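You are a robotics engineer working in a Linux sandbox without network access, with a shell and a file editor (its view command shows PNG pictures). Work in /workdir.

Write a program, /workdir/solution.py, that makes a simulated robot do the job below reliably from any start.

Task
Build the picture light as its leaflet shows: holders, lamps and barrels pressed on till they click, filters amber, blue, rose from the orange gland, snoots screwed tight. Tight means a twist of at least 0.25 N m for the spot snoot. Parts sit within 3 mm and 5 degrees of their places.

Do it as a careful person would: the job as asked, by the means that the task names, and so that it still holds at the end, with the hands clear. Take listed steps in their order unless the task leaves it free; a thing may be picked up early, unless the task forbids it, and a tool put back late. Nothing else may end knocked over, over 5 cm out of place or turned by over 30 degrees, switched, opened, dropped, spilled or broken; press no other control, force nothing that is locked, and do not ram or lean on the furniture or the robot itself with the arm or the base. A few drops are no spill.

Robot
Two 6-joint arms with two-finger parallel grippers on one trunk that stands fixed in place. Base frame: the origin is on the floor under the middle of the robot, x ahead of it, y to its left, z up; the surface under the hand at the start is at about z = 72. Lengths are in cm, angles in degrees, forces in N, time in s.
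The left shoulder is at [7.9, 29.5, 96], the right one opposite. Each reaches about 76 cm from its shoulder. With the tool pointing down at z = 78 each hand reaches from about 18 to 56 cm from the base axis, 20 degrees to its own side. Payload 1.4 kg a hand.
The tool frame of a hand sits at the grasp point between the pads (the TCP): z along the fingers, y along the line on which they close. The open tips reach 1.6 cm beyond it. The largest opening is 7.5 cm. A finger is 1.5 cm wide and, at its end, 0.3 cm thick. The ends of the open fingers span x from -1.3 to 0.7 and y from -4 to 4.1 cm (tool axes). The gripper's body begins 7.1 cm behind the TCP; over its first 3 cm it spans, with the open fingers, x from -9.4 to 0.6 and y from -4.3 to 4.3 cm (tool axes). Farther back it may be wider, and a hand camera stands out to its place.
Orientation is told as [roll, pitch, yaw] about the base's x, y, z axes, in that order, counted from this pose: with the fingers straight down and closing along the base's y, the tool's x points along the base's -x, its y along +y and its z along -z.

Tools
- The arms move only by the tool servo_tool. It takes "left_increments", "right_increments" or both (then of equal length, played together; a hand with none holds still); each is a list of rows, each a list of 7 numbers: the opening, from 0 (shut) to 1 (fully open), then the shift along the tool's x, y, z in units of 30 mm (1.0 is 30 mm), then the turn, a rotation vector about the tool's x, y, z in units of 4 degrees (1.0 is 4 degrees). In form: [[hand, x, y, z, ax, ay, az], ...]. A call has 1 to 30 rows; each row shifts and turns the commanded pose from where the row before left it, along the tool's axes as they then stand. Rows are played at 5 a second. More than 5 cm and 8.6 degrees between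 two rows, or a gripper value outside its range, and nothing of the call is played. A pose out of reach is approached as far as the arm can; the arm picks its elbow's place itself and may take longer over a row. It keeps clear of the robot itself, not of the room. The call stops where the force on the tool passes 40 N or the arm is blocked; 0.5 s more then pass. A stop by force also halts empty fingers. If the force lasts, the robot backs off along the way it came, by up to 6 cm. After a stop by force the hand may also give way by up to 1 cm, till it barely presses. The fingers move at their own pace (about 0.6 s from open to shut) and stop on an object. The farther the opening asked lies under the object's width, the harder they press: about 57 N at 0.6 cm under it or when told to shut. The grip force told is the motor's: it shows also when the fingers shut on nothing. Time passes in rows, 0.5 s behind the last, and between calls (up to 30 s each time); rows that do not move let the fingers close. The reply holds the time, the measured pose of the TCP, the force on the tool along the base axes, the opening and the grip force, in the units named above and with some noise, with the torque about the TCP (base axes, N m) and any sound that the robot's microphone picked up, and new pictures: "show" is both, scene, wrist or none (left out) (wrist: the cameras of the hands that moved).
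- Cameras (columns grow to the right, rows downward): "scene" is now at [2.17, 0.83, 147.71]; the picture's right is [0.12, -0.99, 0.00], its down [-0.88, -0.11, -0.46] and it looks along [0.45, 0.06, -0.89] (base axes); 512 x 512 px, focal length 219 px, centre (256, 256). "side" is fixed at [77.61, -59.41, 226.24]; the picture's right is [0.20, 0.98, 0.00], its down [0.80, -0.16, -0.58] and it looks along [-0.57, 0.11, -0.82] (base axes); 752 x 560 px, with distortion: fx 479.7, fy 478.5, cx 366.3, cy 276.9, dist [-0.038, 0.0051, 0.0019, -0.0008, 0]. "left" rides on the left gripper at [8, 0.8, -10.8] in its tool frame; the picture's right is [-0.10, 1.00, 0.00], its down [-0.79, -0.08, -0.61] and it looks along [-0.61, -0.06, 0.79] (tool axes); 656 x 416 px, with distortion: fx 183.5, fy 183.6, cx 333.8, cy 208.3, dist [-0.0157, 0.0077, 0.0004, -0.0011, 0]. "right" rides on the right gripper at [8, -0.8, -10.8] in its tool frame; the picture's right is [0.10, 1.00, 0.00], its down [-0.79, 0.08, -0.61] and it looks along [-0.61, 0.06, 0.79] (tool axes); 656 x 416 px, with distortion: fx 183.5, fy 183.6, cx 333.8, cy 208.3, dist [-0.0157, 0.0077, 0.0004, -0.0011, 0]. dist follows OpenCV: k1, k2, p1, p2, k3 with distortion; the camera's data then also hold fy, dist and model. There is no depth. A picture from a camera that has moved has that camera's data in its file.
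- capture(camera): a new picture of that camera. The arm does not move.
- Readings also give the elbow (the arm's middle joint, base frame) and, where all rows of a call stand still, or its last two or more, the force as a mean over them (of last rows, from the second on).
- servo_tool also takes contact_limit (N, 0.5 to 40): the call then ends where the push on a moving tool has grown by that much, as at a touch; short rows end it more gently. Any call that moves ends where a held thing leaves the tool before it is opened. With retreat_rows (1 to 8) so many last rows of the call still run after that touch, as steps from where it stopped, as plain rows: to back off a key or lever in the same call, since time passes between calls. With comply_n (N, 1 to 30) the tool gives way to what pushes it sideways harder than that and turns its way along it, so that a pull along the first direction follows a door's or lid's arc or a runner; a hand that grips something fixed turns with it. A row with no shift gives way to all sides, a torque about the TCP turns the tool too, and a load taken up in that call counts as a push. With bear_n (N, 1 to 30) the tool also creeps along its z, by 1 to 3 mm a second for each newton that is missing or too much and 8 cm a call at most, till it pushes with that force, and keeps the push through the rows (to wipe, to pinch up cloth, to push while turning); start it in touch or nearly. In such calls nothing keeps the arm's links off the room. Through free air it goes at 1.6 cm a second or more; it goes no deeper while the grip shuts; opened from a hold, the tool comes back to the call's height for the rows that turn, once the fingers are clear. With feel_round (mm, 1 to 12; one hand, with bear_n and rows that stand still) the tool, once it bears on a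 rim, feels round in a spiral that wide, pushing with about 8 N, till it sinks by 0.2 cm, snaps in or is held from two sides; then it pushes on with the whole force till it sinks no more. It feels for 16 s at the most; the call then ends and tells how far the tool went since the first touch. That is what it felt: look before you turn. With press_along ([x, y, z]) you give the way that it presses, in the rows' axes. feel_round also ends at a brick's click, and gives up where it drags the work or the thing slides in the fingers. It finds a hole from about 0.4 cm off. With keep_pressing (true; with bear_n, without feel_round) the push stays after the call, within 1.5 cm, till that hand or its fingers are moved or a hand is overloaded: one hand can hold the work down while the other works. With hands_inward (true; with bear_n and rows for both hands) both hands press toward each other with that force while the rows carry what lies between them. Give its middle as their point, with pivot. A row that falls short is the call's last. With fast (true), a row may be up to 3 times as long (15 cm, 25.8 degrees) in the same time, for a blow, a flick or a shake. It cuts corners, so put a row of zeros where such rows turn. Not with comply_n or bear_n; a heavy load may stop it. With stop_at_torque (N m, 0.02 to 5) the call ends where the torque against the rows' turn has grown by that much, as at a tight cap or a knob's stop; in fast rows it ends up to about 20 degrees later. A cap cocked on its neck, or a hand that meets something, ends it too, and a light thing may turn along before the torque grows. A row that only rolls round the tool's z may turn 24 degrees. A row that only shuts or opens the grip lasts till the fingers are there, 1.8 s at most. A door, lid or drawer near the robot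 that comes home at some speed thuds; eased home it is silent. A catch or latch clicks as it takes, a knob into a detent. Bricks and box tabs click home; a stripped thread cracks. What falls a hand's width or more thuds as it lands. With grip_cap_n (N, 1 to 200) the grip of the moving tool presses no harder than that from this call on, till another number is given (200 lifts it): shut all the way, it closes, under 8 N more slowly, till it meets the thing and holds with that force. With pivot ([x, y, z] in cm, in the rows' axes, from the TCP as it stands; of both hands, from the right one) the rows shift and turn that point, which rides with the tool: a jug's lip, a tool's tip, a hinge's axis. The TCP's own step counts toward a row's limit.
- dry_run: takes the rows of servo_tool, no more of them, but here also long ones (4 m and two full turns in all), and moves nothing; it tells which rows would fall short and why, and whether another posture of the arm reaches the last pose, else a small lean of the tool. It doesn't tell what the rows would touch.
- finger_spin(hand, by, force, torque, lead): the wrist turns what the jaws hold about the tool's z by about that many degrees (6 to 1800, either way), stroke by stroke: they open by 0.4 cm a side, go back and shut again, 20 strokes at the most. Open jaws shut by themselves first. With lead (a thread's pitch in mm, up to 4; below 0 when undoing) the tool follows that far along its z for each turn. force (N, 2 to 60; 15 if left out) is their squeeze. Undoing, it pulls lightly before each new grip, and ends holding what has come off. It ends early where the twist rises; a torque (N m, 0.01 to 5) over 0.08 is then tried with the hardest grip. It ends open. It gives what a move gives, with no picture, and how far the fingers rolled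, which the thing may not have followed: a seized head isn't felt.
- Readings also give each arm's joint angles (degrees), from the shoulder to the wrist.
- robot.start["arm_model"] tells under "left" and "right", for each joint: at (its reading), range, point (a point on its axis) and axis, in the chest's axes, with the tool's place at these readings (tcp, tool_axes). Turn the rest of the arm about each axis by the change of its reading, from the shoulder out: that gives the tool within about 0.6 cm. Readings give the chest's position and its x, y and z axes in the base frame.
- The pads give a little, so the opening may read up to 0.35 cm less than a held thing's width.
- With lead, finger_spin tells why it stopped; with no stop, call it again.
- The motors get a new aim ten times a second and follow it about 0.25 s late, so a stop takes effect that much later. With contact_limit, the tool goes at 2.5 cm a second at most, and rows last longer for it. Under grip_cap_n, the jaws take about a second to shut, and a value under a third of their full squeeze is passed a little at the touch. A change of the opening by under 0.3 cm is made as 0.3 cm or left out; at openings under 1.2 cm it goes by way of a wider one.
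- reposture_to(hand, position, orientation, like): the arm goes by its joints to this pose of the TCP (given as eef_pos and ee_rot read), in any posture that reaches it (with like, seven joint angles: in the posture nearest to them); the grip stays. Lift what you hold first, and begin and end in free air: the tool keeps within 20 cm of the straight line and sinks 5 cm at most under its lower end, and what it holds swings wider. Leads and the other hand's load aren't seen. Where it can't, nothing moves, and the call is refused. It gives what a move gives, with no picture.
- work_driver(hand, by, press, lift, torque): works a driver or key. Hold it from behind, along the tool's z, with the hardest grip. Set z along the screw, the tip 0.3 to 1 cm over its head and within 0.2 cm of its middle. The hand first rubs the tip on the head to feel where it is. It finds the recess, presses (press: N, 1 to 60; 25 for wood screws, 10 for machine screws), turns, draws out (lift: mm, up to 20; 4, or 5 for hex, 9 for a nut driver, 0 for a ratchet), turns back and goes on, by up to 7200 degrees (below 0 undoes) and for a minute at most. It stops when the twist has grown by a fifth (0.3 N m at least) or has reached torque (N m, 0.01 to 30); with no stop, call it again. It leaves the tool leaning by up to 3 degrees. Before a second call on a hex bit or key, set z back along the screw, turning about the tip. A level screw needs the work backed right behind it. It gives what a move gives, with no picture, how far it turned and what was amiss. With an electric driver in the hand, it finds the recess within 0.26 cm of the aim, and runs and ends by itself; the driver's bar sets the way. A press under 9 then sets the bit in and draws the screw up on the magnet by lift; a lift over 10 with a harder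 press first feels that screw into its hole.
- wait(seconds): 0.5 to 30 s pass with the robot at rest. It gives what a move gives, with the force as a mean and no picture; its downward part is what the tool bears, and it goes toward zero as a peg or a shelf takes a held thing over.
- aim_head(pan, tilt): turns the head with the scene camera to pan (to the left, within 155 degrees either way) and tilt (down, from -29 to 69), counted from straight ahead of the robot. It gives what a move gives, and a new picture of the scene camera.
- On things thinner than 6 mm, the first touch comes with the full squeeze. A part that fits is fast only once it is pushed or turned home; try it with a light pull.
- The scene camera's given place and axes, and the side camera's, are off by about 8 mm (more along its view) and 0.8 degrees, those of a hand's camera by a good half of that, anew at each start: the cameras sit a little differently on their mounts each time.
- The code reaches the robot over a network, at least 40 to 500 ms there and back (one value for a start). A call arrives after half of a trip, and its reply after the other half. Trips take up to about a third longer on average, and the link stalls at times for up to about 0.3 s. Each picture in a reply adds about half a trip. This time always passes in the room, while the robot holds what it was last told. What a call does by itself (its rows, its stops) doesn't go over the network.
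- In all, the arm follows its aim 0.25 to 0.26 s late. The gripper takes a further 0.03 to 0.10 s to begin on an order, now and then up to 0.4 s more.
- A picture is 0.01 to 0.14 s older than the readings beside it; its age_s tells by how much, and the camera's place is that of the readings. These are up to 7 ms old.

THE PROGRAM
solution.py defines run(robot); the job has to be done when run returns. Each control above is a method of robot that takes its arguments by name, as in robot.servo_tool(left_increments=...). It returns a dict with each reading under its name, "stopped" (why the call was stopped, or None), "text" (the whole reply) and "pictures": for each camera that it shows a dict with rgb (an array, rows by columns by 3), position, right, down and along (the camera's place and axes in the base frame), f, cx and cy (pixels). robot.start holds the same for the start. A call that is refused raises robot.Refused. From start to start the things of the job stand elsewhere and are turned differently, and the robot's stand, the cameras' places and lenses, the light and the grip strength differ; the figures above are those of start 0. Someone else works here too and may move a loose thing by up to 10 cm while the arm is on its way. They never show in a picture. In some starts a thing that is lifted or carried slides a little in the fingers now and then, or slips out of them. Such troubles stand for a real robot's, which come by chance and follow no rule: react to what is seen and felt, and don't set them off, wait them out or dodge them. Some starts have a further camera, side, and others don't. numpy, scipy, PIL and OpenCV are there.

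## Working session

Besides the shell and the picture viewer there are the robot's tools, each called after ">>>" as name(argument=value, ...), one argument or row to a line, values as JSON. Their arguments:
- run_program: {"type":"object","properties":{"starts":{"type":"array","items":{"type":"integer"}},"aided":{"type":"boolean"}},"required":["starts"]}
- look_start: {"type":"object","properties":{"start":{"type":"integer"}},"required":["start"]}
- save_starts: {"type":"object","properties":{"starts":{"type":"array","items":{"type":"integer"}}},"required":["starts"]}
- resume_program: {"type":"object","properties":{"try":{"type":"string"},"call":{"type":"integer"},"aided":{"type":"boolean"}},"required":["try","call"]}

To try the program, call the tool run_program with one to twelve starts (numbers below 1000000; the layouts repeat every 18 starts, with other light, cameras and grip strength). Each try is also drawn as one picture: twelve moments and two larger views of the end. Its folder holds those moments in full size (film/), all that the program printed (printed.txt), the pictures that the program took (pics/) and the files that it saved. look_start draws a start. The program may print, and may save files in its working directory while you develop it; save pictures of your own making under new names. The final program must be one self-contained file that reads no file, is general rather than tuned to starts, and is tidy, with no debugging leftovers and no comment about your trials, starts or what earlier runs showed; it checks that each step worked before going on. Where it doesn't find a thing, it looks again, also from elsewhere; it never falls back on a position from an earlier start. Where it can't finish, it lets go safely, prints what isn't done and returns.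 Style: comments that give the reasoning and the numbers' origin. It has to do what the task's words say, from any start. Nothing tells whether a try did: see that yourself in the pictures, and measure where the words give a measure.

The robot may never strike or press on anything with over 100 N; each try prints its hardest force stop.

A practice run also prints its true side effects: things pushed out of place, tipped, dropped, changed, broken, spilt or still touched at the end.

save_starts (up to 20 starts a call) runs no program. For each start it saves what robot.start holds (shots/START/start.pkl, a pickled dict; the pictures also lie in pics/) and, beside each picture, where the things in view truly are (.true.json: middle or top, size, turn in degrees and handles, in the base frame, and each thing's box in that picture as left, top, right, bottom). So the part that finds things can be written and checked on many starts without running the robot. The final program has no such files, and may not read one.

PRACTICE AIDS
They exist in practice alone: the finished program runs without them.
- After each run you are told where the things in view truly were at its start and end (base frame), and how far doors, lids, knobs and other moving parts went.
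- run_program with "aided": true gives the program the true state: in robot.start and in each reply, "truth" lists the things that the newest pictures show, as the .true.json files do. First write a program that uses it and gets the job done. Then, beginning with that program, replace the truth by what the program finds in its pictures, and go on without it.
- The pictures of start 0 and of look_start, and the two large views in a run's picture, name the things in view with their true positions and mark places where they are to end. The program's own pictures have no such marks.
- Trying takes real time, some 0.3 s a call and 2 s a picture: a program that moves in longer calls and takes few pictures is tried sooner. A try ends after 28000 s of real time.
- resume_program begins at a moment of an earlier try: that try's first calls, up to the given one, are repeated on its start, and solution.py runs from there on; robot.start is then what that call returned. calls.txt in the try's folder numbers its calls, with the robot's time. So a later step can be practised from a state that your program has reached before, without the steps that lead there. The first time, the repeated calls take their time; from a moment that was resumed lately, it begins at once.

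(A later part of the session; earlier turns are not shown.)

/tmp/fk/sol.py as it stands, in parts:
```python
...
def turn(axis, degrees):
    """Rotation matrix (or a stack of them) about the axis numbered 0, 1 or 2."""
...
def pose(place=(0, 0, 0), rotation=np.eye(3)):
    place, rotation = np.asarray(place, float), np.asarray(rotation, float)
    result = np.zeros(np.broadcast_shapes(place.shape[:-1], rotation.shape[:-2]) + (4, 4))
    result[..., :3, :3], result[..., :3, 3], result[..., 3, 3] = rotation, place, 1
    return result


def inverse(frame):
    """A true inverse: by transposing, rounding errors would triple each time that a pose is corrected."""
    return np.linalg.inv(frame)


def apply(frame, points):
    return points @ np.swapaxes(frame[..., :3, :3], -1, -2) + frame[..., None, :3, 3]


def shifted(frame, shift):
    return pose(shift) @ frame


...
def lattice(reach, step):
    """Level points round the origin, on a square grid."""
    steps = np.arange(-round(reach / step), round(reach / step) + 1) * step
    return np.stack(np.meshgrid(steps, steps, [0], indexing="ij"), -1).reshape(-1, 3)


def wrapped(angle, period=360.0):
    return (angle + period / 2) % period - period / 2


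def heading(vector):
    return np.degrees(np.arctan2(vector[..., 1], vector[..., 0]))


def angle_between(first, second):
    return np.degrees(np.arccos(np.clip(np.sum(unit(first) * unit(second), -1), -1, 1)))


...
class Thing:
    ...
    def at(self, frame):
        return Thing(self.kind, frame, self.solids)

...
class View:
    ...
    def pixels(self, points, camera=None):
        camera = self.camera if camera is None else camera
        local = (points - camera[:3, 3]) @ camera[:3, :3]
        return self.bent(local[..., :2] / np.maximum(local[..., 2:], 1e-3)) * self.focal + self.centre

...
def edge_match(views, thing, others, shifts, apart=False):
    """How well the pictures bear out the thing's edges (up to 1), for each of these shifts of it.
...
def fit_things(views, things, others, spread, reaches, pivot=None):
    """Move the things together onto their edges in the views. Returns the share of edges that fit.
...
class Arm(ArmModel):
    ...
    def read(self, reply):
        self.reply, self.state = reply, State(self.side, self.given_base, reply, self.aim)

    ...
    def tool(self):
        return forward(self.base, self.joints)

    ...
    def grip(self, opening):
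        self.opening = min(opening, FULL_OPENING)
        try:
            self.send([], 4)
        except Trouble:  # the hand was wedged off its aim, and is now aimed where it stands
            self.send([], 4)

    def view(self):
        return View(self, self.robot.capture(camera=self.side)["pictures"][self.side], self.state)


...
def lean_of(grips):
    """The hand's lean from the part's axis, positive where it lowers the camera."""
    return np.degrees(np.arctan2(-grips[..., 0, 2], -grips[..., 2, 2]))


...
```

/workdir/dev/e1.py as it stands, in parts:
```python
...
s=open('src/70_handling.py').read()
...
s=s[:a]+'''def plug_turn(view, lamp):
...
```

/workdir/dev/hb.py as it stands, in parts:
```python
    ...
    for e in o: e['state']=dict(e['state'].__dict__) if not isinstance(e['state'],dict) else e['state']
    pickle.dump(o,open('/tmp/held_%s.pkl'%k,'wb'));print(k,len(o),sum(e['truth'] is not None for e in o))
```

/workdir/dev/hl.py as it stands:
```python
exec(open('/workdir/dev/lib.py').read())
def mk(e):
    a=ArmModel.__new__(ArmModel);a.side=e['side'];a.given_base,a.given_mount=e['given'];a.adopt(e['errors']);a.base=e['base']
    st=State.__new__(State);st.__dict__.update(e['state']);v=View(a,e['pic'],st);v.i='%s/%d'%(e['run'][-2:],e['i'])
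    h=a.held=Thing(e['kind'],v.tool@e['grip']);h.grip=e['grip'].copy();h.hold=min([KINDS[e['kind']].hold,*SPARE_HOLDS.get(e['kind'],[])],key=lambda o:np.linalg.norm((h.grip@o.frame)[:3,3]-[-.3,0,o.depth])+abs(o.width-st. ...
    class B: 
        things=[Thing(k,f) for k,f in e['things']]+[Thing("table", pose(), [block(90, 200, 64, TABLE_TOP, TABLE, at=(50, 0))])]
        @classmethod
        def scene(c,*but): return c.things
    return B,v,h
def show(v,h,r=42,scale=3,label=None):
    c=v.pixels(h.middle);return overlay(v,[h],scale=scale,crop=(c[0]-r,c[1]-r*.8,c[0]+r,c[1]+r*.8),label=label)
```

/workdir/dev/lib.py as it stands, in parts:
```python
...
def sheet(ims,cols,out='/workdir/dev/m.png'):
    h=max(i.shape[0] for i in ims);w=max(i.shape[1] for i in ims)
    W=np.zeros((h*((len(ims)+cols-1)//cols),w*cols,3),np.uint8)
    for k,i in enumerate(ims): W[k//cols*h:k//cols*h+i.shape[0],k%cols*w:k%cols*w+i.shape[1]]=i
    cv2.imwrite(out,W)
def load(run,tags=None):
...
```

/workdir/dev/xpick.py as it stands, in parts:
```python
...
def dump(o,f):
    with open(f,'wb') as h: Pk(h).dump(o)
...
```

View /workdir/dev/m.png

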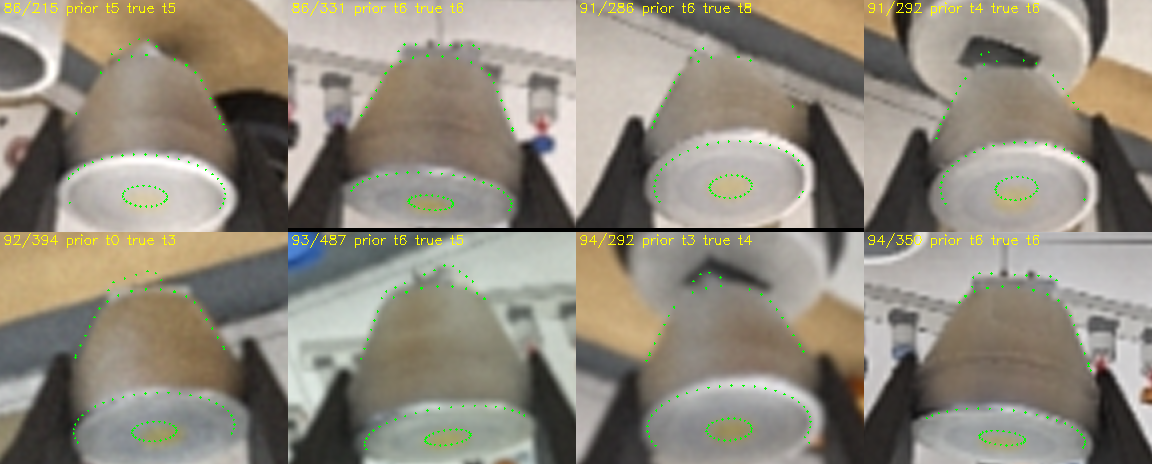

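```bash
cd /workdir; cat > /tmp/b.py <<'EOF'
import sys
exec(open('/workdir/dev/hl.py').read())
kind=sys.argv[1];part=int(sys.argv[2]);E=pickle.load(open('/tmp/held_%s.pkl'%kind,'rb'))
H=[(0, 0), (0, 0), (0.5, 0), (1, 0), *((sunk, swung) for sunk in (0, 0.6) for swung in (-24, -12, 12, 24))]
R=[]
for n,e in enumerate(E):
    if n%2!=part or e['truth'] is None or e['fresh']: continue
    if e['run']=='044_start91' and e['i']>480 and e['i']<1290: continue
    B,v,h=mk(e);axes=turn(2, heading(v.tool[:3, 1]) - 90);rows=[]
    for k,(sunk,swung) in enumerate(H):
        spread=(0.02,0.1,0.3)+((2,2,3) if k else (0.2,0.4,1))
        h.frame=shifted(v.tool@pose(rotation=turn(1,swung))@h.grip,-sunk*Z)
        share=fit_things([v],[h],B.scene(),spread,(5,4,3,2,1.5),pose((h.frame@h.hold.frame)[:3,3],axes))
        em=edge_match([v],h,B.scene(),np.zeros((1,3)))[0]
        g=inverse(v.tool)@h.frame
        rows.append((share,em,angle_between(h.frame[:3,2],Z),lean_of(g),*((g@h.hold.frame)[:3,3]-(h.grip@h.hold.frame)[:3,3])))
    R.append((e['run'],e['i'],e['truth']['tilt'] or 0,lean_of(h.grip),angle_between((v.tool@h.grip)[:3,2],Z),np.array(rows)))
pickle.dump(R,open('/tmp/hr_%s_%d.pkl'%(kind,part),'wb'))
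EOF
export OMP_NUM_THREADS=1; time (python3 /tmp/b.py lamp 0 & python3 /tmp/b.py lamp 1; wait)
cat > /tmp/c.py <<'EOF'
import pickle,sys,numpy as np
np.set_printoptions(precision=2,suppress=True,linewidth=200)
R=sum((pickle.load(open('/tmp/hr_%s_%d.pkl'%(sys.argv[1],p),'rb')) for p in (0,1)),[]);R.sort(key=lambda r:r[:2]);print(len(R))
for col,name in ((0,'share'),(1,'em')):
    print(name);S=np.array([r[5][0,col] for r in R]);print(' prior pct',np.percentile(S,[1,5,25,50,75]))
    for run,i,t,lean,pt,rows in R:
        far=(np.abs(rows[:,3]-rows[0,3])>5)|(np.linalg.norm(rows[:,4:]-rows[0,4:],axis=1)>0.3)
        if far.any():
            k=np.argmax(np.where(far,rows[:,col],-1))
            if rows[k,col]>rows[0,col]+(.05 if col==0 else .0): print(' ',run[2:3],run[-2:],i,'true',t,'prior t%.0f s%.2f e%.2f'%(rows[0,2],*rows[0,:2]),'| alt t%.0f s%.2f e%.2f dlean %.0f'%(rows[k,2],*rows[k,:2],rows[k,3]-rows[0,3]),rows[k,4:])
EOF
python3 /tmp/c.py lamp
```

```text
255
share
 prior pct [0.24 0.52 0.66 0.75 0.84]
  3 72 354 true 66 prior t66 s0.59 e0.27 | alt t41 s0.64 e0.18 dlean -26 [-0.03 -0.1   0.19]
  3 74 285 true 7 prior t6 s0.61 e0.23 | alt t16 s0.72 e0.12 dlean -11 [ 0.2  -0.06  0.44]
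  3 75 337 true 68 prior t68 s0.54 e0.46 | alt t77 s0.59 e0.50 dlean -9 [-0.13  0.02  0.21]
  3 76 534 true 3 prior t4 s0.45 e0.23 | alt t7 s0.59 e0.21 dlean 11 [ 0.23 -0.15  0.17]
  3 78 375 true 4 prior t2 s0.63 e0.29 | alt t8 s0.68 e0.37 dlean 10 [ 0.    0.09 -0.17]
  3 78 406 true 2 prior t3 s0.63 e0.36 | alt t5 s0.76 e0.40 dlean 8 [-0.01 -0.02 -0.21]
  3 78 457 true 8 prior t5 s0.66 e0.27 | alt t9 s0.94 e0.46 dlean 5 [ 0.   -0.03 -0.21]
  3 78 569 true 69 prior t69 s0.72 e0.45 | alt t75 s0.86 e0.54 dlean -6 [-0.1  -0.11  0.43]
  3 78 627 true 4 prior t4 s0.75 e0.28 | alt t6 s0.80 e0.17 dlean 10 [ 0.07  0.04 -0.04]
  3 78 731 true 4 prior t4 s0.73 e0.21 | alt t6 s0.89 e0.27 dlean 8 [ 0.07 -0.01 -0.03]
  3 78 747 true 6 prior t5 s0.72 e0.21 | alt t6 s0.89 e0.24 dlean 8 [ 0.06  0.   -0.03]
  3 78 840 true 21 prior t22 s0.00 e0.00 | alt t22 s1.00 e0.00 dlean -0 [ 0.27 -0.11  0.24]
  3 79 286 true 6 prior t7 s0.64 e0.35 | alt t1 s0.75 e0.39 dlean 8 [-0.04  0.02 -0.15]
  3 79 371 true 7 prior t4 s0.68 e0.16 | alt t10 s0.80 e0.35 dlean -7 [-0.11 -0.04 -0.04]
  3 80 277 true 3 prior t3 s0.92 e0.62 | alt t7 s1.00 e0.61 dlean 7 [ 0.12  0.02 -0.17]
  3 80 307 true 69 prior t69 s0.72 e0.52 | alt t59 s0.80 e0.47 dlean 11 [ 0.03  0.13 -0.14]
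  3 81 471 true 5 prior t5 s0.60 e0.30 | alt t9 s0.70 e0.35 dlean -5 [0.   0.04 0.  ]
  3 81 505 true 10 prior t6 s0.53 e0.14 | alt t15 s0.76 e0.31 dlean -10 [-0.11 -0.07 -0.04]
  3 81 508 true 6 prior t5 s0.65 e0.34 | alt t10 s0.79 e0.35 dlean -6 [-0.1  -0.08 -0.12]
  3 81 594 true 4 prior t4 s0.69 e0.35 | alt t5 s0.75 e0.06 dlean 9 [ 0.22 -0.05  0.18]
  3 81 659 true 5 prior t7 s0.78 e0.33 | alt t19 s0.83 e0.30 dlean 23 [0.67 0.03 0.65]
  3 81 782 true 71 prior t68 s0.75 e0.43 | alt t75 s0.86 e0.32 dlean 7 [-0.36 -0.03  0.73]
  3 82 460 true 2 prior t4 s0.53 e0.26 | alt t23 s0.67 e0.22 dlean 25 [ 0.49  0.18 -0.02]
  3 82 562 true 3 prior t3 s0.71 e0.34 | alt t10 s0.78 e0.34 dlean 12 [0.05 0.02 0.  ]
  3 82 649 true 4 prior t3 s0.52 e0.15 | alt t11 s0.72 e0.17 dlean 10 [0.21 0.14 0.22]
  3 82 667 true 10 prior t4 s0.67 e0.16 | alt t11 s0.72 e0.13 dlean 11 [0.15 0.07 0.04]
  3 82 688 true 11 prior t3 s0.66 e0.16 | alt t13 s0.71 e0.25 dlean 13 [ 0.01 -0.01 -0.09]
  3 82 762 true 58 prior t68 s0.49 e0.11 | alt t54 s0.71 e0.31 dlean -14 [ 0.14 -0.18 -0.92]
  3 83 312 true 7 prior t6 s0.68 e0.33 | alt t1 s0.77 e0.32 dlean 6 [ 0.02  0.07 -0.09]
  4 84 318 true 11 prior t6 s0.53 e0.26 | alt t14 s0.75 e0.43 dlean 12 [-0.04  0.03 -0.29]
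  4 84 354 true 0 prior t3 s0.59 e0.36 | alt t8 s0.79 e0.41 dlean 12 [ 0.04 -0.01 -0.09]
  4 85 302 true 5 prior t5 s0.58 e0.15 | alt t13 s0.64 e0.27 dlean -8 [ 0.02 -0.03  0.09]
  4 86 215 true 5 prior t6 s0.53 e0.21 | alt t20 s0.62 e0.09 dlean -14 [0.17 0.02 0.33]
  4 86 331 true 6 prior t6 s0.53 e0.19 | alt t11 s0.60 e0.24 dlean -5 [-0.   -0.01  0.05]
  4 89 336 true 7 prior t6 s0.65 e0.29 | alt t10 s0.73 e0.27 dlean 7 [ 0.03 -0.   -0.2 ]
  4 89 395 true 3 prior t3 s0.69 e0.38 | alt t22 s0.77 e0.31 dlean 25 [0.4  0.04 0.42]
  4 89 417 true 3 prior t3 s0.57 e0.37 | alt t22 s0.70 e0.30 dlean 25 [0.42 0.01 0.5 ]
  4 89 439 true 4 prior t4 s0.61 e0.37 | alt t22 s0.72 e0.31 dlean 25 [0.44 0.02 0.55]
  4 89 472 true 5 prior t5 s0.82 e0.44 | alt t2 s0.89 e0.44 dlean 7 [ 0.06 -0.04  0.  ]
  4 89 475 true 3 prior t3 s0.80 e0.47 | alt t4 s0.85 e0.37 dlean 7 [ 0.03  0.   -0.1 ]
  4 91 292 true 6 prior t4 s0.47 e0.20 | alt t10 s0.71 e0.17 dlean 10 [ 0.17 -0.12  0.13]
  4 91 353 true 16 prior t3 s0.39 e0.06 | alt t17 s0.66 e0.39 dlean -15 [-0.26  0.13 -0.19]
  4 91 376 true 16 prior t4 s0.52 e0.07 | alt t17 s0.64 e0.28 dlean -15 [-0.14  0.15 -0.06]
  4 91 443 true 33 prior t67 s0.25 e-0.01 | alt t42 s0.48 e0.41 dlean -26 [-0.65  0.01  0.34]
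  4 91 459 true 14 prior t6 s0.52 e0.42 | alt t20 s0.78 e0.59 dlean -15 [-0.34  0.04 -0.2 ]
  4 91 1292 true 9 prior t6 s0.79 e0.59 | alt t13 s0.87 e0.56 dlean 10 [ 0.22  0.   -0.12]
  4 91 1294 true 8 prior t4 s0.82 e0.58 | alt t12 s0.88 e0.58 dlean 10 [ 0.22 -0.01 -0.12]
  4 92 369 true 2 prior t4 s0.69 e0.32 | alt t4 s0.74 e0.28 dlean 5 [ 0.01 -0.01 -0.14]
  4 93 381 true 11 prior t6 s0.72 e0.39 | alt t11 s0.83 e0.50 dlean 6 [ 0.04 -0.15 -0.22]
  4 93 384 true 8 prior t3 s0.61 e0.37 | alt t10 s0.68 e0.41 dlean 10 [ 0.05 -0.11 -0.21]
  4 93 434 true 4 prior t4 s0.71 e0.37 | alt t7 s0.79 e0.36 dlean 6 [ 0.02  0.01 -0.07]
  4 93 543 true 5 prior t4 s0.50 e0.20 | alt t18 s0.57 e0.20 dlean 22 [ 0.42 -0.01  0.36]
  4 94 350 true 6 prior t6 s0.52 e0.21 | alt t10 s0.73 e0.27 dlean 13 [0.19 0.15 0.15]
  4 94 454 true 19 prior t3 s0.60 e0.16 | alt t13 s0.79 e0.21 dlean -12 [-0.19 -0.1  -0.06]
  4 94 502 true 21 prior t3 s0.61 e0.25 | alt t22 s0.72 e0.19 dlean -19 [-0.35  0.   -0.11]
  4 94 537 true 48 prior t67 s0.24 e0.10 | alt t44 s0.89 e0.52 dlean -23 [-0.09 -0.11 -0.86]
em
 prior pct [0.03 0.15 0.26 0.34 0.46]
  3 72 269 true 3 prior t4 s0.85 e0.59 | alt t9 s0.70 e0.59 dlean 10 [ 0.07 -0.02  0.14]
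  3 72 354 true 66 prior t66 s0.59 e0.27 | alt t45 s0.63 e0.30 dlean -22 [-0.12 -0.   -0.45]
  3 72 394 true 2 prior t3 s0.67 e0.19 | alt t22 s0.59 e0.21 dlean 24 [ 0.61 -0.04  0.69]
  3 74 252 true 7 prior t5 s0.79 e0.36 | alt t6 s0.76 e0.40 dlean 6 [-0.02 -0.01 -0.03]
  3 74 285 true 7 prior t6 s0.61 e0.23 | alt t13 s0.54 e0.42 dlean -8 [-0.05  0.06  0.01]
  3 74 334 true 8 prior t6 s0.71 e0.19 | alt t16 s0.44 e0.19 dlean -10 [0.03 0.03 0.01]
  3 75 274 true 6 prior t6 s0.96 e0.50 | alt t7 s0.82 e0.51 dlean 6 [ 0.05  0.03 -0.15]
  3 75 308 true 6 prior t5 s0.65 e0.30 | alt t9 s0.55 e0.33 dlean -8 [-0.01  0.08  0.03]
  3 75 337 true 68 prior t68 s0.54 e0.46 | alt t58 s0.57 e0.51 dlean 10 [ 0.11  0.05 -0.01]
  3 75 361 true 5 prior t5 s0.69 e0.25 | alt t10 s0.69 e0.26 dlean -5 [ 0.01 -0.03  0.03]
  3 75 364 true 4 prior t4 s0.61 e0.23 | alt t12 s0.44 e0.24 dlean -8 [-0.05 -0.07 -0.02]
  3 76 400 true 3 prior t4 s0.53 e0.28 | alt t10 s0.42 e0.30 dlean -7 [-0.11 -0.02 -0.03]
  3 76 530 true 5 prior t7 s0.55 e0.17 | alt t29 s0.27 e0.24 dlean -23 [-0.12  0.14 -0.07]
  3 76 534 true 3 prior t4 s0.45 e0.23 | alt t23 s0.54 e0.27 dlean 26 [ 0.61 -0.05  0.49]
  3 77 237 true 9 prior t6 s0.84 e0.26 | alt t13 s0.61 e0.27 dlean -10 [-0.07 -0.03 -0.08]
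  3 77 276 true 6 prior t3 s0.77 e0.24 | alt t11 s0.60 e0.27 dlean -8 [0.02 0.02 0.11]
  3 78 356 true 5 prior t3 s0.70 e0.32 | alt t6 s0.71 e0.36 dlean 9 [ 0.01  0.06 -0.15]
  3 78 375 true 4 prior t2 s0.63 e0.29 | alt t8 s0.68 e0.37 dlean 10 [ 0.    0.09 -0.17]
  3 78 389 true 5 prior t7 s0.61 e0.34 | alt t14 s0.49 e0.35 dlean -9 [-0.14  0.13 -0.09]
  3 78 406 true 2 prior t3 s0.63 e0.36 | alt t5 s0.76 e0.40 dlean 8 [-0.01 -0.02 -0.21]
  3 78 439 true 2 prior t3 s0.63 e0.32 | alt t10 s0.57 e0.38 dlean -7 [-0.11  0.1  -0.05]
  3 78 457 true 8 prior t5 s0.66 e0.27 | alt t9 s0.94 e0.46 dlean 5 [ 0.   -0.03 -0.21]
  3 78 463 true 5 prior t4 s0.66 e0.35 | alt t9 s0.47 e0.39 dlean -7 [-0.12 -0.04 -0.07]
  3 78 569 true 69 prior t69 s0.72 e0.45 | alt t75 s0.86 e0.54 dlean -6 [-0.1  -0.11  0.43]
  3 78 592 true 5 prior t6 s0.73 e0.15 | alt t7 s0.45 e0.22 dlean -2 [0.32 0.13 0.26]
  3 78 644 true 3 prior t3 s0.75 e0.25 | alt t6 s0.55 e0.30 dlean 9 [ 0.06  0.05 -0.04]
  3 78 661 true 3 prior t3 s0.74 e0.21 | alt t8 s0.61 e0.25 dlean 11 [ 0.08  0.07 -0.03]
  3 78 675 true 5 prior t5 s0.71 e0.22 | alt t7 s0.73 e0.29 dlean 12 [ 0.09  0.1  -0.01]
  3 78 692 true 6 prior t5 s0.68 e0.15 | alt t8 s0.73 e0.18 dlean 8 [ 0.06  0.02 -0.03]
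  3 78 695 true 4 prior t3 s0.70 e0.22 | alt t15 s0.53 e0.24 dlean -13 [ 0.3  -0.04  0.36]
  3 78 711 true 4 prior t3 s0.80 e0.21 | alt t9 s0.61 e0.23 dlean 12 [0.72 0.11 0.54]
  3 78 731 true 4 prior t4 s0.73 e0.21 | alt t9 s0.88 e0.30 dlean 13 [ 0.69 -0.    0.51]
  3 78 747 true 6 prior t5 s0.72 e0.21 | alt t18 s0.69 e0.26 dlean 22 [0.81 0.17 0.5 ]
  3 78 767 true 8 prior t7 s0.84 e0.19 | alt t18 s0.67 e0.24 dlean 21 [ 0.5  -0.01  0.23]
  3 78 783 true 9 prior t8 s0.77 e0.15 | alt t19 s0.57 e0.22 dlean -12 [0.32 0.11 0.33]
  3 78 794 true 69 prior t68 s0.79 e0.30 | alt t63 s0.82 e0.39 dlean -5 [ 0.25  0.1  -0.74]
  3 78 840 true 21 prior t22 s0.00 e0.00 | alt t41 s0.29 e0.03 dlean -24 [ 0.34 -0.22  0.4 ]
  3 79 286 true 6 prior t7 s0.64 e0.35 | alt t1 s0.75 e0.39 dlean 8 [-0.04  0.02 -0.15]
  3 79 289 true 3 prior t6 s0.72 e0.36 | alt t15 s0.53 e0.40 dlean -10 [-0.06  0.02 -0.16]
  3 79 333 true 4 prior t6 s0.72 e0.39 | alt t14 s0.61 e0.46 dlean -7 [-0.05 -0.03 -0.05]
  3 79 335 true 2 prior t5 s0.79 e0.39 | alt t8 s0.72 e0.42 dlean 12 [ 0.01 -0.03 -0.09]
  3 79 368 true 5 prior t6 s0.55 e0.19 | alt t13 s0.51 e0.21 dlean -8 [0.03 0.01 0.07]
  3 79 371 true 7 prior t4 s0.68 e0.16 | alt t10 s0.80 e0.35 dlean -7 [-0.11 -0.04 -0.04]
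  3 80 277 true 3 prior t3 s0.92 e0.62 | alt t25 s0.87 e0.62 dlean -24 [-0.13 -0.01 -0.01]
  3 80 281 true 5 prior t4 s0.92 e0.60 | alt t25 s0.87 e0.63 dlean -24 [-0.15 -0.02  0.05]
  3 81 471 true 5 prior t5 s0.60 e0.30 | alt t9 s0.70 e0.35 dlean -5 [0.   0.04 0.  ]
  3 81 505 true 10 prior t6 s0.53 e0.14 | alt t15 s0.76 e0.31 dlean -10 [-0.11 -0.07 -0.04]
  3 81 508 true 6 prior t5 s0.65 e0.34 | alt t12 s0.72 e0.35 dlean -7 [-0.14 -0.09 -0.07]
  3 81 782 true 71 prior t68 s0.75 e0.43 | alt t63 s0.84 e0.46 dlean -5 [ 0.34  0.04 -0.69]
  3 81 805 true 4 prior t5 s0.81 e0.19 | alt t7 s0.71 e0.23 dlean 10 [0.05 0.07 0.03]
  3 82 350 true 111 prior t112 s0.89 e0.42 | alt t107 s0.87 e0.45 dlean 6 [ 0.11 -0.02 -0.07]
  3 82 417 true 67 prior t67 s0.69 e0.28 | alt t45 s0.59 e0.30 dlean -22 [-0.09 -0.07 -0.31]
  3 82 460 true 2 prior t4 s0.53 e0.26 | alt t11 s0.58 e0.33 dlean -8 [-0.22  0.17 -0.02]
  3 82 542 true 5 prior t5 s0.75 e0.32 | alt t8 s0.71 e0.39 dlean 12 [0.21 0.16 0.2 ]
  3 82 649 true 4 prior t3 s0.52 e0.15 | alt t13 s0.47 e0.18 dlean -12 [0.33 0.17 0.43]
  3 82 667 true 10 prior t4 s0.67 e0.16 | alt t6 s0.57 e0.26 dlean -4 [0.22 0.08 0.2 ]
  3 82 688 true 11 prior t3 s0.66 e0.16 | alt t12 s0.62 e0.26 dlean -11 [-0.24 -0.1  -0.15]
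  3 82 728 true 11 prior t3 s0.68 e0.17 | alt t24 s0.54 e0.26 dlean -23 [0.19 0.08 0.24]
  3 82 762 true 58 prior t68 s0.49 e0.11 | alt t54 s0.71 e0.31 dlean -14 [ 0.14 -0.18 -0.92]
  3 82 777 true 7 prior t6 s0.68 e0.12 | alt t23 s0.47 e0.31 dlean -23 [0.19 0.04 0.13]
  3 82 783 true 6 prior t5 s0.84 e0.33 | alt t8 s0.75 e0.36 dlean 7 [-0.04 -0.02  0.04]
  3 82 810 true 6 prior t4 s0.83 e0.30 | alt t8 s0.81 e0.36 dlean 7 [-0.04 -0.04  0.04]
  3 82 825 true 6 prior t5 s0.81 e0.31 | alt t7 s0.75 e0.32 dlean 6 [-0.04 -0.05  0.04]
  3 82 841 true 5 prior t4 s0.85 e0.24 | alt t6 s0.78 e0.35 dlean 7 [-0.03 -0.06  0.04]
  3 82 857 true 8 prior t6 s0.79 e0.26 | alt t9 s0.83 e0.39 dlean 7 [-0.03 -0.05  0.05]
  3 82 894 true 7 prior t2 s0.83 e0.34 | alt t5 s0.64 e0.35 dlean 5 [-0.03  0.03  0.05]
  3 82 910 true 7 prior t2 s0.73 e0.30 | alt t8 s0.56 e0.31 dlean 6 [-0.04 -0.05  0.05]
  4 84 318 true 11 prior t6 s0.53 e0.26 | alt t14 s0.75 e0.43 dlean 12 [-0.04  0.03 -0.29]
  4 84 354 true 0 prior t3 s0.59 e0.36 | alt t17 s0.67 e0.41 dlean 20 [ 0.06  0.03 -0.26]
  4 85 302 true 5 prior t5 s0.58 e0.15 | alt t13 s0.64 e0.27 dlean -8 [ 0.02 -0.03  0.09]
  4 85 308 true 0 prior t3 s0.71 e0.29 | alt t4 s0.66 e0.30 dlean 7 [ 0.   -0.02 -0.12]
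  4 86 307 true 68 prior t68 s0.87 e0.51 | alt t75 s0.75 e0.52 dlean -7 [-0.06  0.03  0.14]
  4 86 331 true 6 prior t6 s0.53 e0.19 | alt t11 s0.60 e0.24 dlean -5 [-0.   -0.01  0.05]
  4 89 338 true 4 prior t3 s0.63 e0.29 | alt t11 s0.58 e0.29 dlean -10 [-0.09  0.1  -0.05]
  4 89 472 true 5 prior t5 s0.82 e0.44 | alt t2 s0.89 e0.44 dlean 7 [ 0.06 -0.04  0.  ]
  4 91 286 true 8 prior t6 s0.60 e0.22 | alt t15 s0.55 e0.25 dlean -11 [-0.04 -0.07  0.02]
  4 91 292 true 6 prior t4 s0.47 e0.20 | alt t26 s0.46 e0.24 dlean -24 [-0.3  -0.08 -0.29]
  4 91 313 true 14 prior t3 s0.65 e0.10 | alt t15 s0.69 e0.35 dlean -14 [-0.24  0.08 -0.17]
  4 91 353 true 16 prior t3 s0.39 e0.06 | alt t17 s0.66 e0.39 dlean -15 [-0.26  0.13 -0.19]
  4 91 376 true 16 prior t4 s0.52 e0.07 | alt t17 s0.64 e0.28 dlean -15 [-0.14  0.15 -0.06]
  4 91 443 true 33 prior t67 s0.25 e-0.01 | alt t43 s0.46 e0.42 dlean -24 [-0.46  0.03  0.09]
  4 91 459 true 14 prior t6 s0.52 e0.42 | alt t29 s0.68 e0.62 dlean -24 [-0.6   0.01 -0.04]
  4 91 463 true 2 prior t4 s0.78 e0.58 | alt t27 s0.74 e0.61 dlean -24 [-0.67 -0.04  0.3 ]
  4 91 1292 true 9 prior t6 s0.79 e0.59 | alt t23 s0.68 e0.60 dlean -24 [-0.37 -0.02  0.27]
  4 91 1294 true 8 prior t4 s0.82 e0.58 | alt t23 s0.70 e0.60 dlean -24 [-0.37 -0.02  0.29]
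  4 91 1377 true 69 prior t69 s0.75 e0.37 | alt t78 s0.77 e0.43 dlean 9 [ 0.25 -0.03  0.28]
  4 91 1401 true 6 prior t6 s0.67 e0.17 | alt t11 s0.72 e0.22 dlean 12 [ 0.19 -0.01  0.2 ]
  4 92 507 true 5 prior t4 s0.82 e0.33 | alt t6 s0.65 e0.35 dlean 10 [0.19 0.11 0.15]
  4 93 381 true 11 prior t6 s0.72 e0.39 | alt t11 s0.83 e0.50 dlean 6 [ 0.04 -0.15 -0.22]
  4 93 384 true 8 prior t3 s0.61 e0.37 | alt t9 s0.57 e0.43 dlean -8 [-0.1  -0.16 -0.01]
  4 93 487 true 5 prior t6 s0.53 e0.22 | alt t14 s0.57 e0.30 dlean -9 [-0.06  0.03 -0.04]
  4 93 543 true 5 prior t4 s0.50 e0.20 | alt t12 s0.56 e0.25 dlean -8 [-0.04  0.04  0.01]
  4 94 292 true 4 prior t3 s0.54 e0.28 | alt t12 s0.34 e0.30 dlean -11 [-0.04 -0.01  0.08]
  4 94 350 true 6 prior t6 s0.52 e0.21 | alt t10 s0.73 e0.27 dlean 13 [0.19 0.15 0.15]
  4 94 353 true 17 prior t5 s0.64 e0.23 | alt t25 s0.50 e0.33 dlean -20 [-0.27  0.   -0.13]
  4 94 454 true 19 prior t3 s0.60 e0.16 | alt t24 s0.56 e0.35 dlean -22 [-0.41 -0.12 -0.17]
  4 94 502 true 21 prior t3 s0.61 e0.25 | alt t18 s0.63 e0.31 dlean -16 [0.3  0.17 0.34]
  4 94 537 true 48 prior t67 s0.24 e0.10 | alt t44 s0.89 e0.52 dlean -23 [-0.09 -0.11 -0.86]
  4 95 328 true 5 prior t6 s0.67 e0.20 | alt t18 s0.66 e0.23 dlean 23 [ 0.44 -0.07  0.39]
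real	1m13.498s
user	2m23.691s
sys	0m1.390s
```

```bash
cd /workdir; cat > /tmp/d.py <<'EOF'
import sys
exec(open('/workdir/dev/hl.py').read())
E=pickle.load(open('/tmp/held_lamp.pkl','rb'))
def led(view,lamp):
    rgb=np.log(cv2.GaussianBlur(view.rgb.astype(np.float32),(0,0),1.0)+15)
    y=(rgb[...,0]+rgb[...,1])/2-rgb[...,2]
    blob=cv2.GaussianBlur(y,(0,0),2)-cv2.GaussianBlur(y,(0,0),5)
    return blob
radii=np.arange(0.15,2.0,0.04);phis=np.radians(np.arange(0,360,7.5))
P=np.stack([radii[:,None]*np.cos(phis),radii[:,None]*np.sin(phis),np.full((len(radii),len(phis)),3.5)],-1)
out=[];prof=[]
for e in E:
    if e['truth'] is None or e['run']=='043_start78' and e['i']>830: continue
    if e['run']=='044_start91' and e['i']>480 and e['i']<1290: continue
    B,v,h=mk(e);tones=np.log(cv2.GaussianBlur(v.rgb.astype(np.float32),(0,0),0.6)+15)
    c=v.pixels(apply(h.frame,np.array([[0,0,3.5]])))[0];b=led(v,h)
    yy,xx=np.mgrid[:b.shape[0],:b.shape[1]];m=np.hypot(xx-c[0],yy-c[1])<12
    j=np.argmax(b*m);py,px=np.unravel_index(j,b.shape);w=np.maximum(b-0.5*b[py,px],0)*(np.hypot(xx-px,yy-py)<7);L=np.array([(w*xx).sum(),(w*yy).sum()])/w.sum()
    SW=np.arange(-40,41,2.);S=[];T=[]
    piv=(h.grip@h.hold.frame)[:3,3]
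    for sw in SW:
        F=v.tool@pose(piv,turn(1,sw))@pose(-piv)@h.grip
        px_=v.pixels(apply(F,P.reshape(-1,3))).reshape(*P.shape[:2],2);px_=px_+L-v.pixels(apply(F,np.array([[0,0,3.5]])))[0]
        im=cv2.remap(tones,px_.astype(np.float32),None,cv2.INTER_CUBIC)
        S.append(im.astype(np.float16));T.append(angle_between(F[:3,2],Z))
    out.append(dict(run=e['run'],i=e['i'],true=e['truth']['tilt'] or 0,T=np.array(T),S=np.array(S),dL=L-c,peak=b[py,px],lean=lean_of(h.grip),fresh=e['fresh']))
pickle.dump(out,open('/tmp/face.pkl','wb'))
dL=np.array([o['dL'] for o in out]);print(len(out),'dL pct',np.percentile(dL,[2,10,50,90,98],axis=0).T,'peak',np.percentile([o['peak'] for o in out],[0,2,10,50]))
ims=[]
for o in out[::23][:16]:
    im=np.clip(np.exp(o['S'][20].astype(np.float32))-15,0,255).astype(np.uint8)[...,::-1];im=cv2.resize(im,None,fx=4,fy=3,interpolation=cv2.INTER_NEAREST);cv2.putText(im,'lean %.0f'%o['lean'],(3,12),0,.45,(255,0,0));ims.append(im)
sheet(ims,4)
EOF
OMP_NUM_THREADS=1 python3 /tmp/d.py
```

```text
345 dL pct [[-7.16 -1.61 -0.    1.58  9.23]
 [-8.02 -0.55  0.95  6.06 12.52]] peak [0.   0.03 0.04 0.15]
```

View /workdir/dev/m.png

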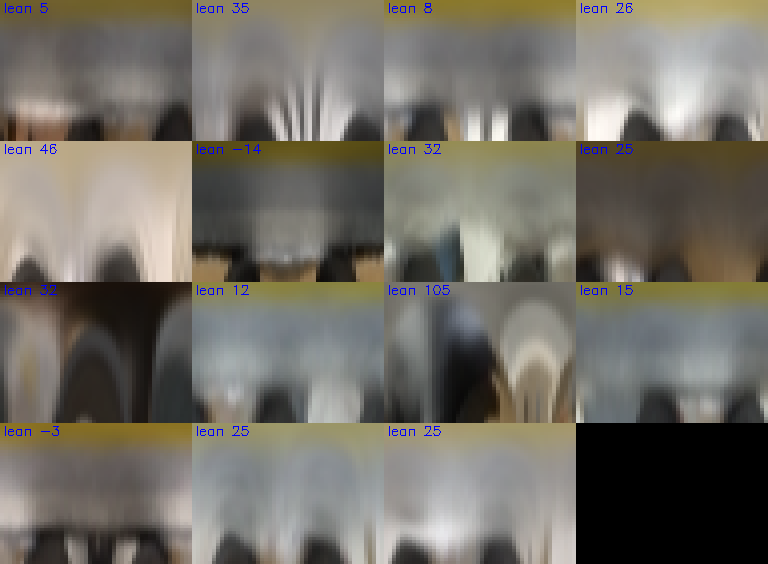

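```bash
cd /workdir; grep -h "FETCH lamp" runs/044_start*/out.txt | awk '{print $6,$7,$8}' | grep -c " 8[0-9]\." ; grep -E "FETCH|MOUNT|TROUBLE|peck|stop\?|put down|width" runs/044_start87/out.txt | awk -F'[][ ]' '$2>=130 && $2<=490' | cut -c1-150 | sed 's/chance/p/;s/reached/r/' | head -64
```

```text
2
[136 244s] peck 0 aim [0.  0.4 0. ] r [ 0.56  0.76 -2.39] p 0.61 holder[35.4, -3.1, 78.6] y-90 t4
[143 257s] FETCH holder [ 34.49 -56.16  74.49] tilt 92 slot 0 right cost 12.9 lean 55.0 width 4.9
[149 286s] width 4.88
[151 288s] stop? 7.3 inf [26.83  8.01 73.2 ] 0
[157 304s] put down [0.06 0.01 0.  ]
[160 308s] FETCH holder [26.98  8.26 76.17] tilt 0 slot 0 left cost 0.3 lean 5.0 width 4.9
[169 328s] width 4.84
[171 330s] MOUNT holder 0 cost 0.1 spin 180
[183 349s] peck 0 aim [ 0.  -0.4  0. ] r [-0.01 -1.06  1.32] p 0.11 holder[35.8, 7.9, 78.8] y-131 t5
[192 366s] peck 1 aim [-0.8   0.4   0.78] r [ 1.8  -1.74  1.4 ] p 0.02 holder[36.0, 7.9, 78.8] y-131 t5
[197 374s] peck 2 aim [-0.8  0.4  1. ] r [0.18 1.14 1.76] p 0.27 holder[35.9, 8.2, 78.9] y-132 t5
[207 392s] peck 3 aim [-1.2   0.4   0.92] r [-1.12  0.8   1.49] p 0.15 holder[35.7, 8.1, 78.8] y-129 t5
[214 405s] peck 4 aim [-0.8  -0.4   0.77] r [-0.05 -0.84  1.44] p 0.05 holder[35.8, 8.0, 78.8] y-131 t5
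[219 414s] peck 5 aim [-2.    0.4   0.83] r [-1.43 -0.11  1.35] p 0.11 holder[35.6, 8.0, 78.8] y-132 t5
[229 431s] peck 6 aim [-2.4   2.    0.75] r [-10.39   5.89   0.41] p 0.0 holder[35.1, 8.6, 78.8] y-129 t3
[232 436s] peck 7 aim [ 0.4  -2.8   0.26] r [ 2.13 -3.3   0.51] p 0.09 holder[36.2, 7.7, 78.9] y-135 t6
[236 443s] peck 8 aim [ 0.   -2.4   0.22] r [ 0.46 -1.89  0.52] p 0.13 holder[36.1, 7.9, 78.9] y-130 t5
[246 461s] peck 9 aim [-1.2 -2.4  0.2] r [ 0.57 -3.31  1.04] p 0.02 holder[36.0, 7.9, 78.9] y-130 t8
[252 471s] peck 10 aim [-2.   -1.6   0.23] r [-3.8  -0.66  1.04] p 0.03 holder[35.6, 8.1, 78.9] y-136 t6
[258 482s] peck 11 aim [-2.   -2.    0.14] r [-3.43 -1.63  1.03] p 0.06 holder[35.6, 8.0, 78.9] y-127 t7
[259 483s] TROUBLE the holder does not find its socket 
[260 487s] stop? 5.9 10.2 [40.65 28.81 73.2 ] 0
[265 509s] put down [-0.19  0.02 -0.13]
[268 514s] FETCH holder [40.54 28.99 76.13] tilt 0 slot 0 left cost 0.8 lean 5.0 width 4.9
[275 529s] width 4.88
[277 531s] MOUNT holder 0 cost 0.4 spin 180
[284 543s] peck 0 aim [ 0.  -0.4  0. ] r [ 0.38 -1.25  1.38] p 0.08 holder[35.7, 8.0, 78.8] y-132 t4
[288 550s] peck 1 aim [0.   0.8  0.98] r [1.07 1.46 1.64] p 0.18 holder[35.7, 8.2, 78.8] y-132 t3
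[297 567s] peck 2 aim [-0.4   0.4   0.87] r [-2.51  2.78  1.16] p 0.03 holder[35.4, 8.3, 78.8] y-132 t3
[302 575s] peck 3 aim [-0.4   0.    0.47] r [-0.64 -0.5   0.74] p 0.13 holder[35.6, 8.0, 78.8] y-131 t3
[311 591s] peck 4 aim [-0.8   0.8   0.43] r [-3.86  3.27  0.82] p 0.0 holder[35.3, 8.3, 78.8] y-132 t2
[316 600s] peck 5 aim [ 0.4  -2.    0.08] r [ 0.18 -3.02  0.52] p 0.07 holder[35.7, 7.8, 78.8] y-133 t3
[320 606s] peck 6 aim [-0.4   0.4   0.18] r [-0.57  0.38  0.53] p 0.12 holder[35.6, 8.0, 78.8] y-129 t3
[329 623s] peck 7 aim [ 1.2  -1.2   0.03] r [-0.46 -0.61  0.59] p 0.1 holder[35.6, 8.0, 78.8] y-134 t3
[332 628s] peck 8 aim [ 1.6 -1.2  0. ] r [ 1.55 -1.79  0.51] p 0.07 holder[35.8, 7.8, 78.8] y-130 t4
[339 639s] peck 9 aim [-0.8  -2.4   0.04] r [-1.23 -2.08  0.59] p 0.05 holder[35.5, 7.8, 78.8] y-131 t3
[345 649s] peck 10 aim [-1.2   1.2   0.05] r [-2.64  1.38  0.48] p 0.05 holder[35.4, 8.2, 78.8] y-136 t2
[351 660s] peck 11 aim [ 1.6  -2.8  -0.19] r [ 1.56 -3.53  0.83] p 0.04 holder[35.7, 7.7, 78.8] y-127 t4
[352 661s] TROUBLE the holder does not find its socket 
[353 665s] stop? 6.0 10.5 [40.65 28.81 73.2 ] 0
[358 690s] put down [-0.17 -0.04 -0.09]
[361 695s] FETCH holder [40.67 28.64 76.13] tilt 0 slot 0 left cost 0.6 lean 5.0 width 4.9
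[369 716s] width 4.91
[371 718s] MOUNT holder 0 cost 0.2 spin 0
[383 738s] peck 0 aim [ 0.  -0.4  0. ] r [ 1.76 -1.38  1.78] p 0.07 holder[36.0, 8.2, 78.8] y67 t5
[389 748s] peck 1 aim [-0.8  -0.4   0.99] r [-1.69  0.33  1.52] p 0.2 holder[35.7, 8.3, 78.8] y68 t4
[396 761s] peck 2 aim [-0.8  -0.8   0.81] r [-0.55 -2.38  1.4 ] p 0.1 holder[35.8, 8.1, 78.8] y67 t5
[406 778s] peck 3 aim [-0.8 -0.4  1. ] r [-5.96 -0.43  1.82] p 0.0 holder[35.3, 8.3, 78.8] y69 t4
[410 785s] peck 4 aim [-0.8  -0.8   0.88] r [-0.69 -0.64  1.73] p 0.17 holder[35.8, 8.3, 78.8] y67 t5
[418 800s] peck 5 aim [-1.6  -0.8   0.82] r [-1.21 -1.72  1.65] p 0.1 holder[35.7, 8.2, 78.8] y67 t5
[425 811s] peck 6 aim [0.8 0.  0.8] r [ 2.08 -1.4   1.34] p 0.04 holder[36.1, 8.2, 78.8] y71 t5
[428 816s] peck 7 aim [-2.8  -0.8   0.85] r [-2.32 -1.73  1.51] p 0.06 holder[35.7, 8.2, 78.8] y65 t5
[431 822s] peck 8 aim [0.4  0.   0.77] r [0.51 0.22 1.49] p 0.05 holder[35.9, 8.4, 78.8] y69 t5
[435 828s] peck 9 aim [-2.8   0.    0.72] r [-2.35 -0.4   1.23] p 0.07 holder[35.7, 8.3, 78.8] y69 t5
[438 833s] peck 10 aim [3.6  0.4  0.61] r [ 4.23 -0.16  0.91] p 0.05 holder[36.2, 8.3, 78.8] y63 t6
[441 839s] peck 11 aim [ 0.4  -3.2   0.53] r [ 0.81 -3.31  1.26] p 0.03 holder[35.9, 8.0, 78.8] y73 t5
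[442 840s] TROUBLE the holder does not find its socket 
[443 844s] stop? 6.0 7.7 [40.65 28.81 73.2 ] 0
[448 865s] put down [-0.25 -0.03 -0.11]
[451 870s] FETCH holder [40.38 28.81 76.13] tilt 0 slot 0 left cost 0.6 lean 5.0 width 4.9
[458 884s] width 4.88
[460 886s] MOUNT holder 0 cost 0.5 spin 180
[472 907s] peck 0 aim [ 0.  -0.4  0. ] r [ 0.42 -0.94  0.32] p 0.21 holder[35.6, 7.9, 78.7] y-92 t6
[478 918s] peck 1 aim [0.4  0.4  0.14] r [ 0.17  0.84 -1.34] p 0.59 holder[35.7, 8.1, 78.5] y-91 t5
```

```bash
cd /workdir; cat > /tmp/b.py <<'EOF'
import sys
exec(open('/workdir/dev/hl.py').read())
E=pickle.load(open('/tmp/held_holder.pkl','rb'));ims=[];rows=[]
for e in E:
    if e['truth'] is None: continue
    B,v,h=mk(e);F=h.frame.copy();spins=np.arange(-90,90,7.5)
    S=np.array([edge_match([v],h.at(F@pose(rotation=turn(2,s))),B.scene(),lattice(.2,.1)).max() for s in spins])
    s=spins[S.argmax()];err=wrapped(e['truth']['yaw']-heading(F[:3,0]),180) if F[2,2]>.9 else np.nan
    rows.append((e['run'][2:3]+'/'+v.i,round(lean_of(h.grip)),round(err,0),s,round(S.max(),2),round(S[12],2)))
    if e['run']=='044_start87' and e['i'] in(151,156,171,178): ims.append(show(v,h,60,2))
sheet(ims,4)
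print(len(rows))
for r in rows:
    if abs(r[3])>10 or abs(r[2])>8: print(*r)
EOF
OMP_NUM_THREADS=1 python3 /tmp/b.py | head -60
```

```text
316
3/74/194 -75 nan 15.0 0.72 0.68
3/77/109 5 -0.0 -15.0 0.67 0.64
3/78/192 65 nan 15.0 0.62 0.59
4/84/238 -135 nan -52.5 0.4 0.36
4/85/197 45 0.0 15.0 0.7 0.7
4/87/151 55 nan -37.5 0.6 0.41
4/87/156 55 -42.0 -45.0 0.53 0.35
4/87/171 6 -38.0 -37.5 0.71 0.49
4/87/175 6 -39.0 -37.5 0.58 0.36
4/87/178 6 -39.0 -37.5 0.7 0.52
4/87/202 6 -39.0 -37.5 0.63 0.48
4/87/224 6 -40.0 -37.5 0.6 0.47
4/87/241 9 -41.0 -45.0 0.61 0.47
4/87/264 9 -41.0 -45.0 0.73 0.59
4/87/277 7 -40.0 -37.5 0.55 0.4
4/87/281 5 -41.0 -37.5 0.71 0.49
4/87/283 5 -41.0 -37.5 0.72 0.52
4/87/299 6 -40.0 -37.5 0.7 0.52
4/87/318 6 -41.0 -37.5 0.7 0.51
4/87/334 6 -40.0 -37.5 0.71 0.54
4/87/357 6 -41.0 -45.0 0.71 0.56
4/87/371 6 -23.0 -22.5 0.5 0.31
4/87/375 6 -22.0 -22.5 0.55 0.37
4/87/378 5 -22.0 -22.5 0.7 0.58
4/87/401 6 -21.0 -22.5 0.7 0.55
4/87/420 6 -21.0 -22.5 0.71 0.56
4/87/433 6 -22.0 -22.5 0.64 0.51
4/87/447 7 -21.0 -22.5 0.73 0.6
```

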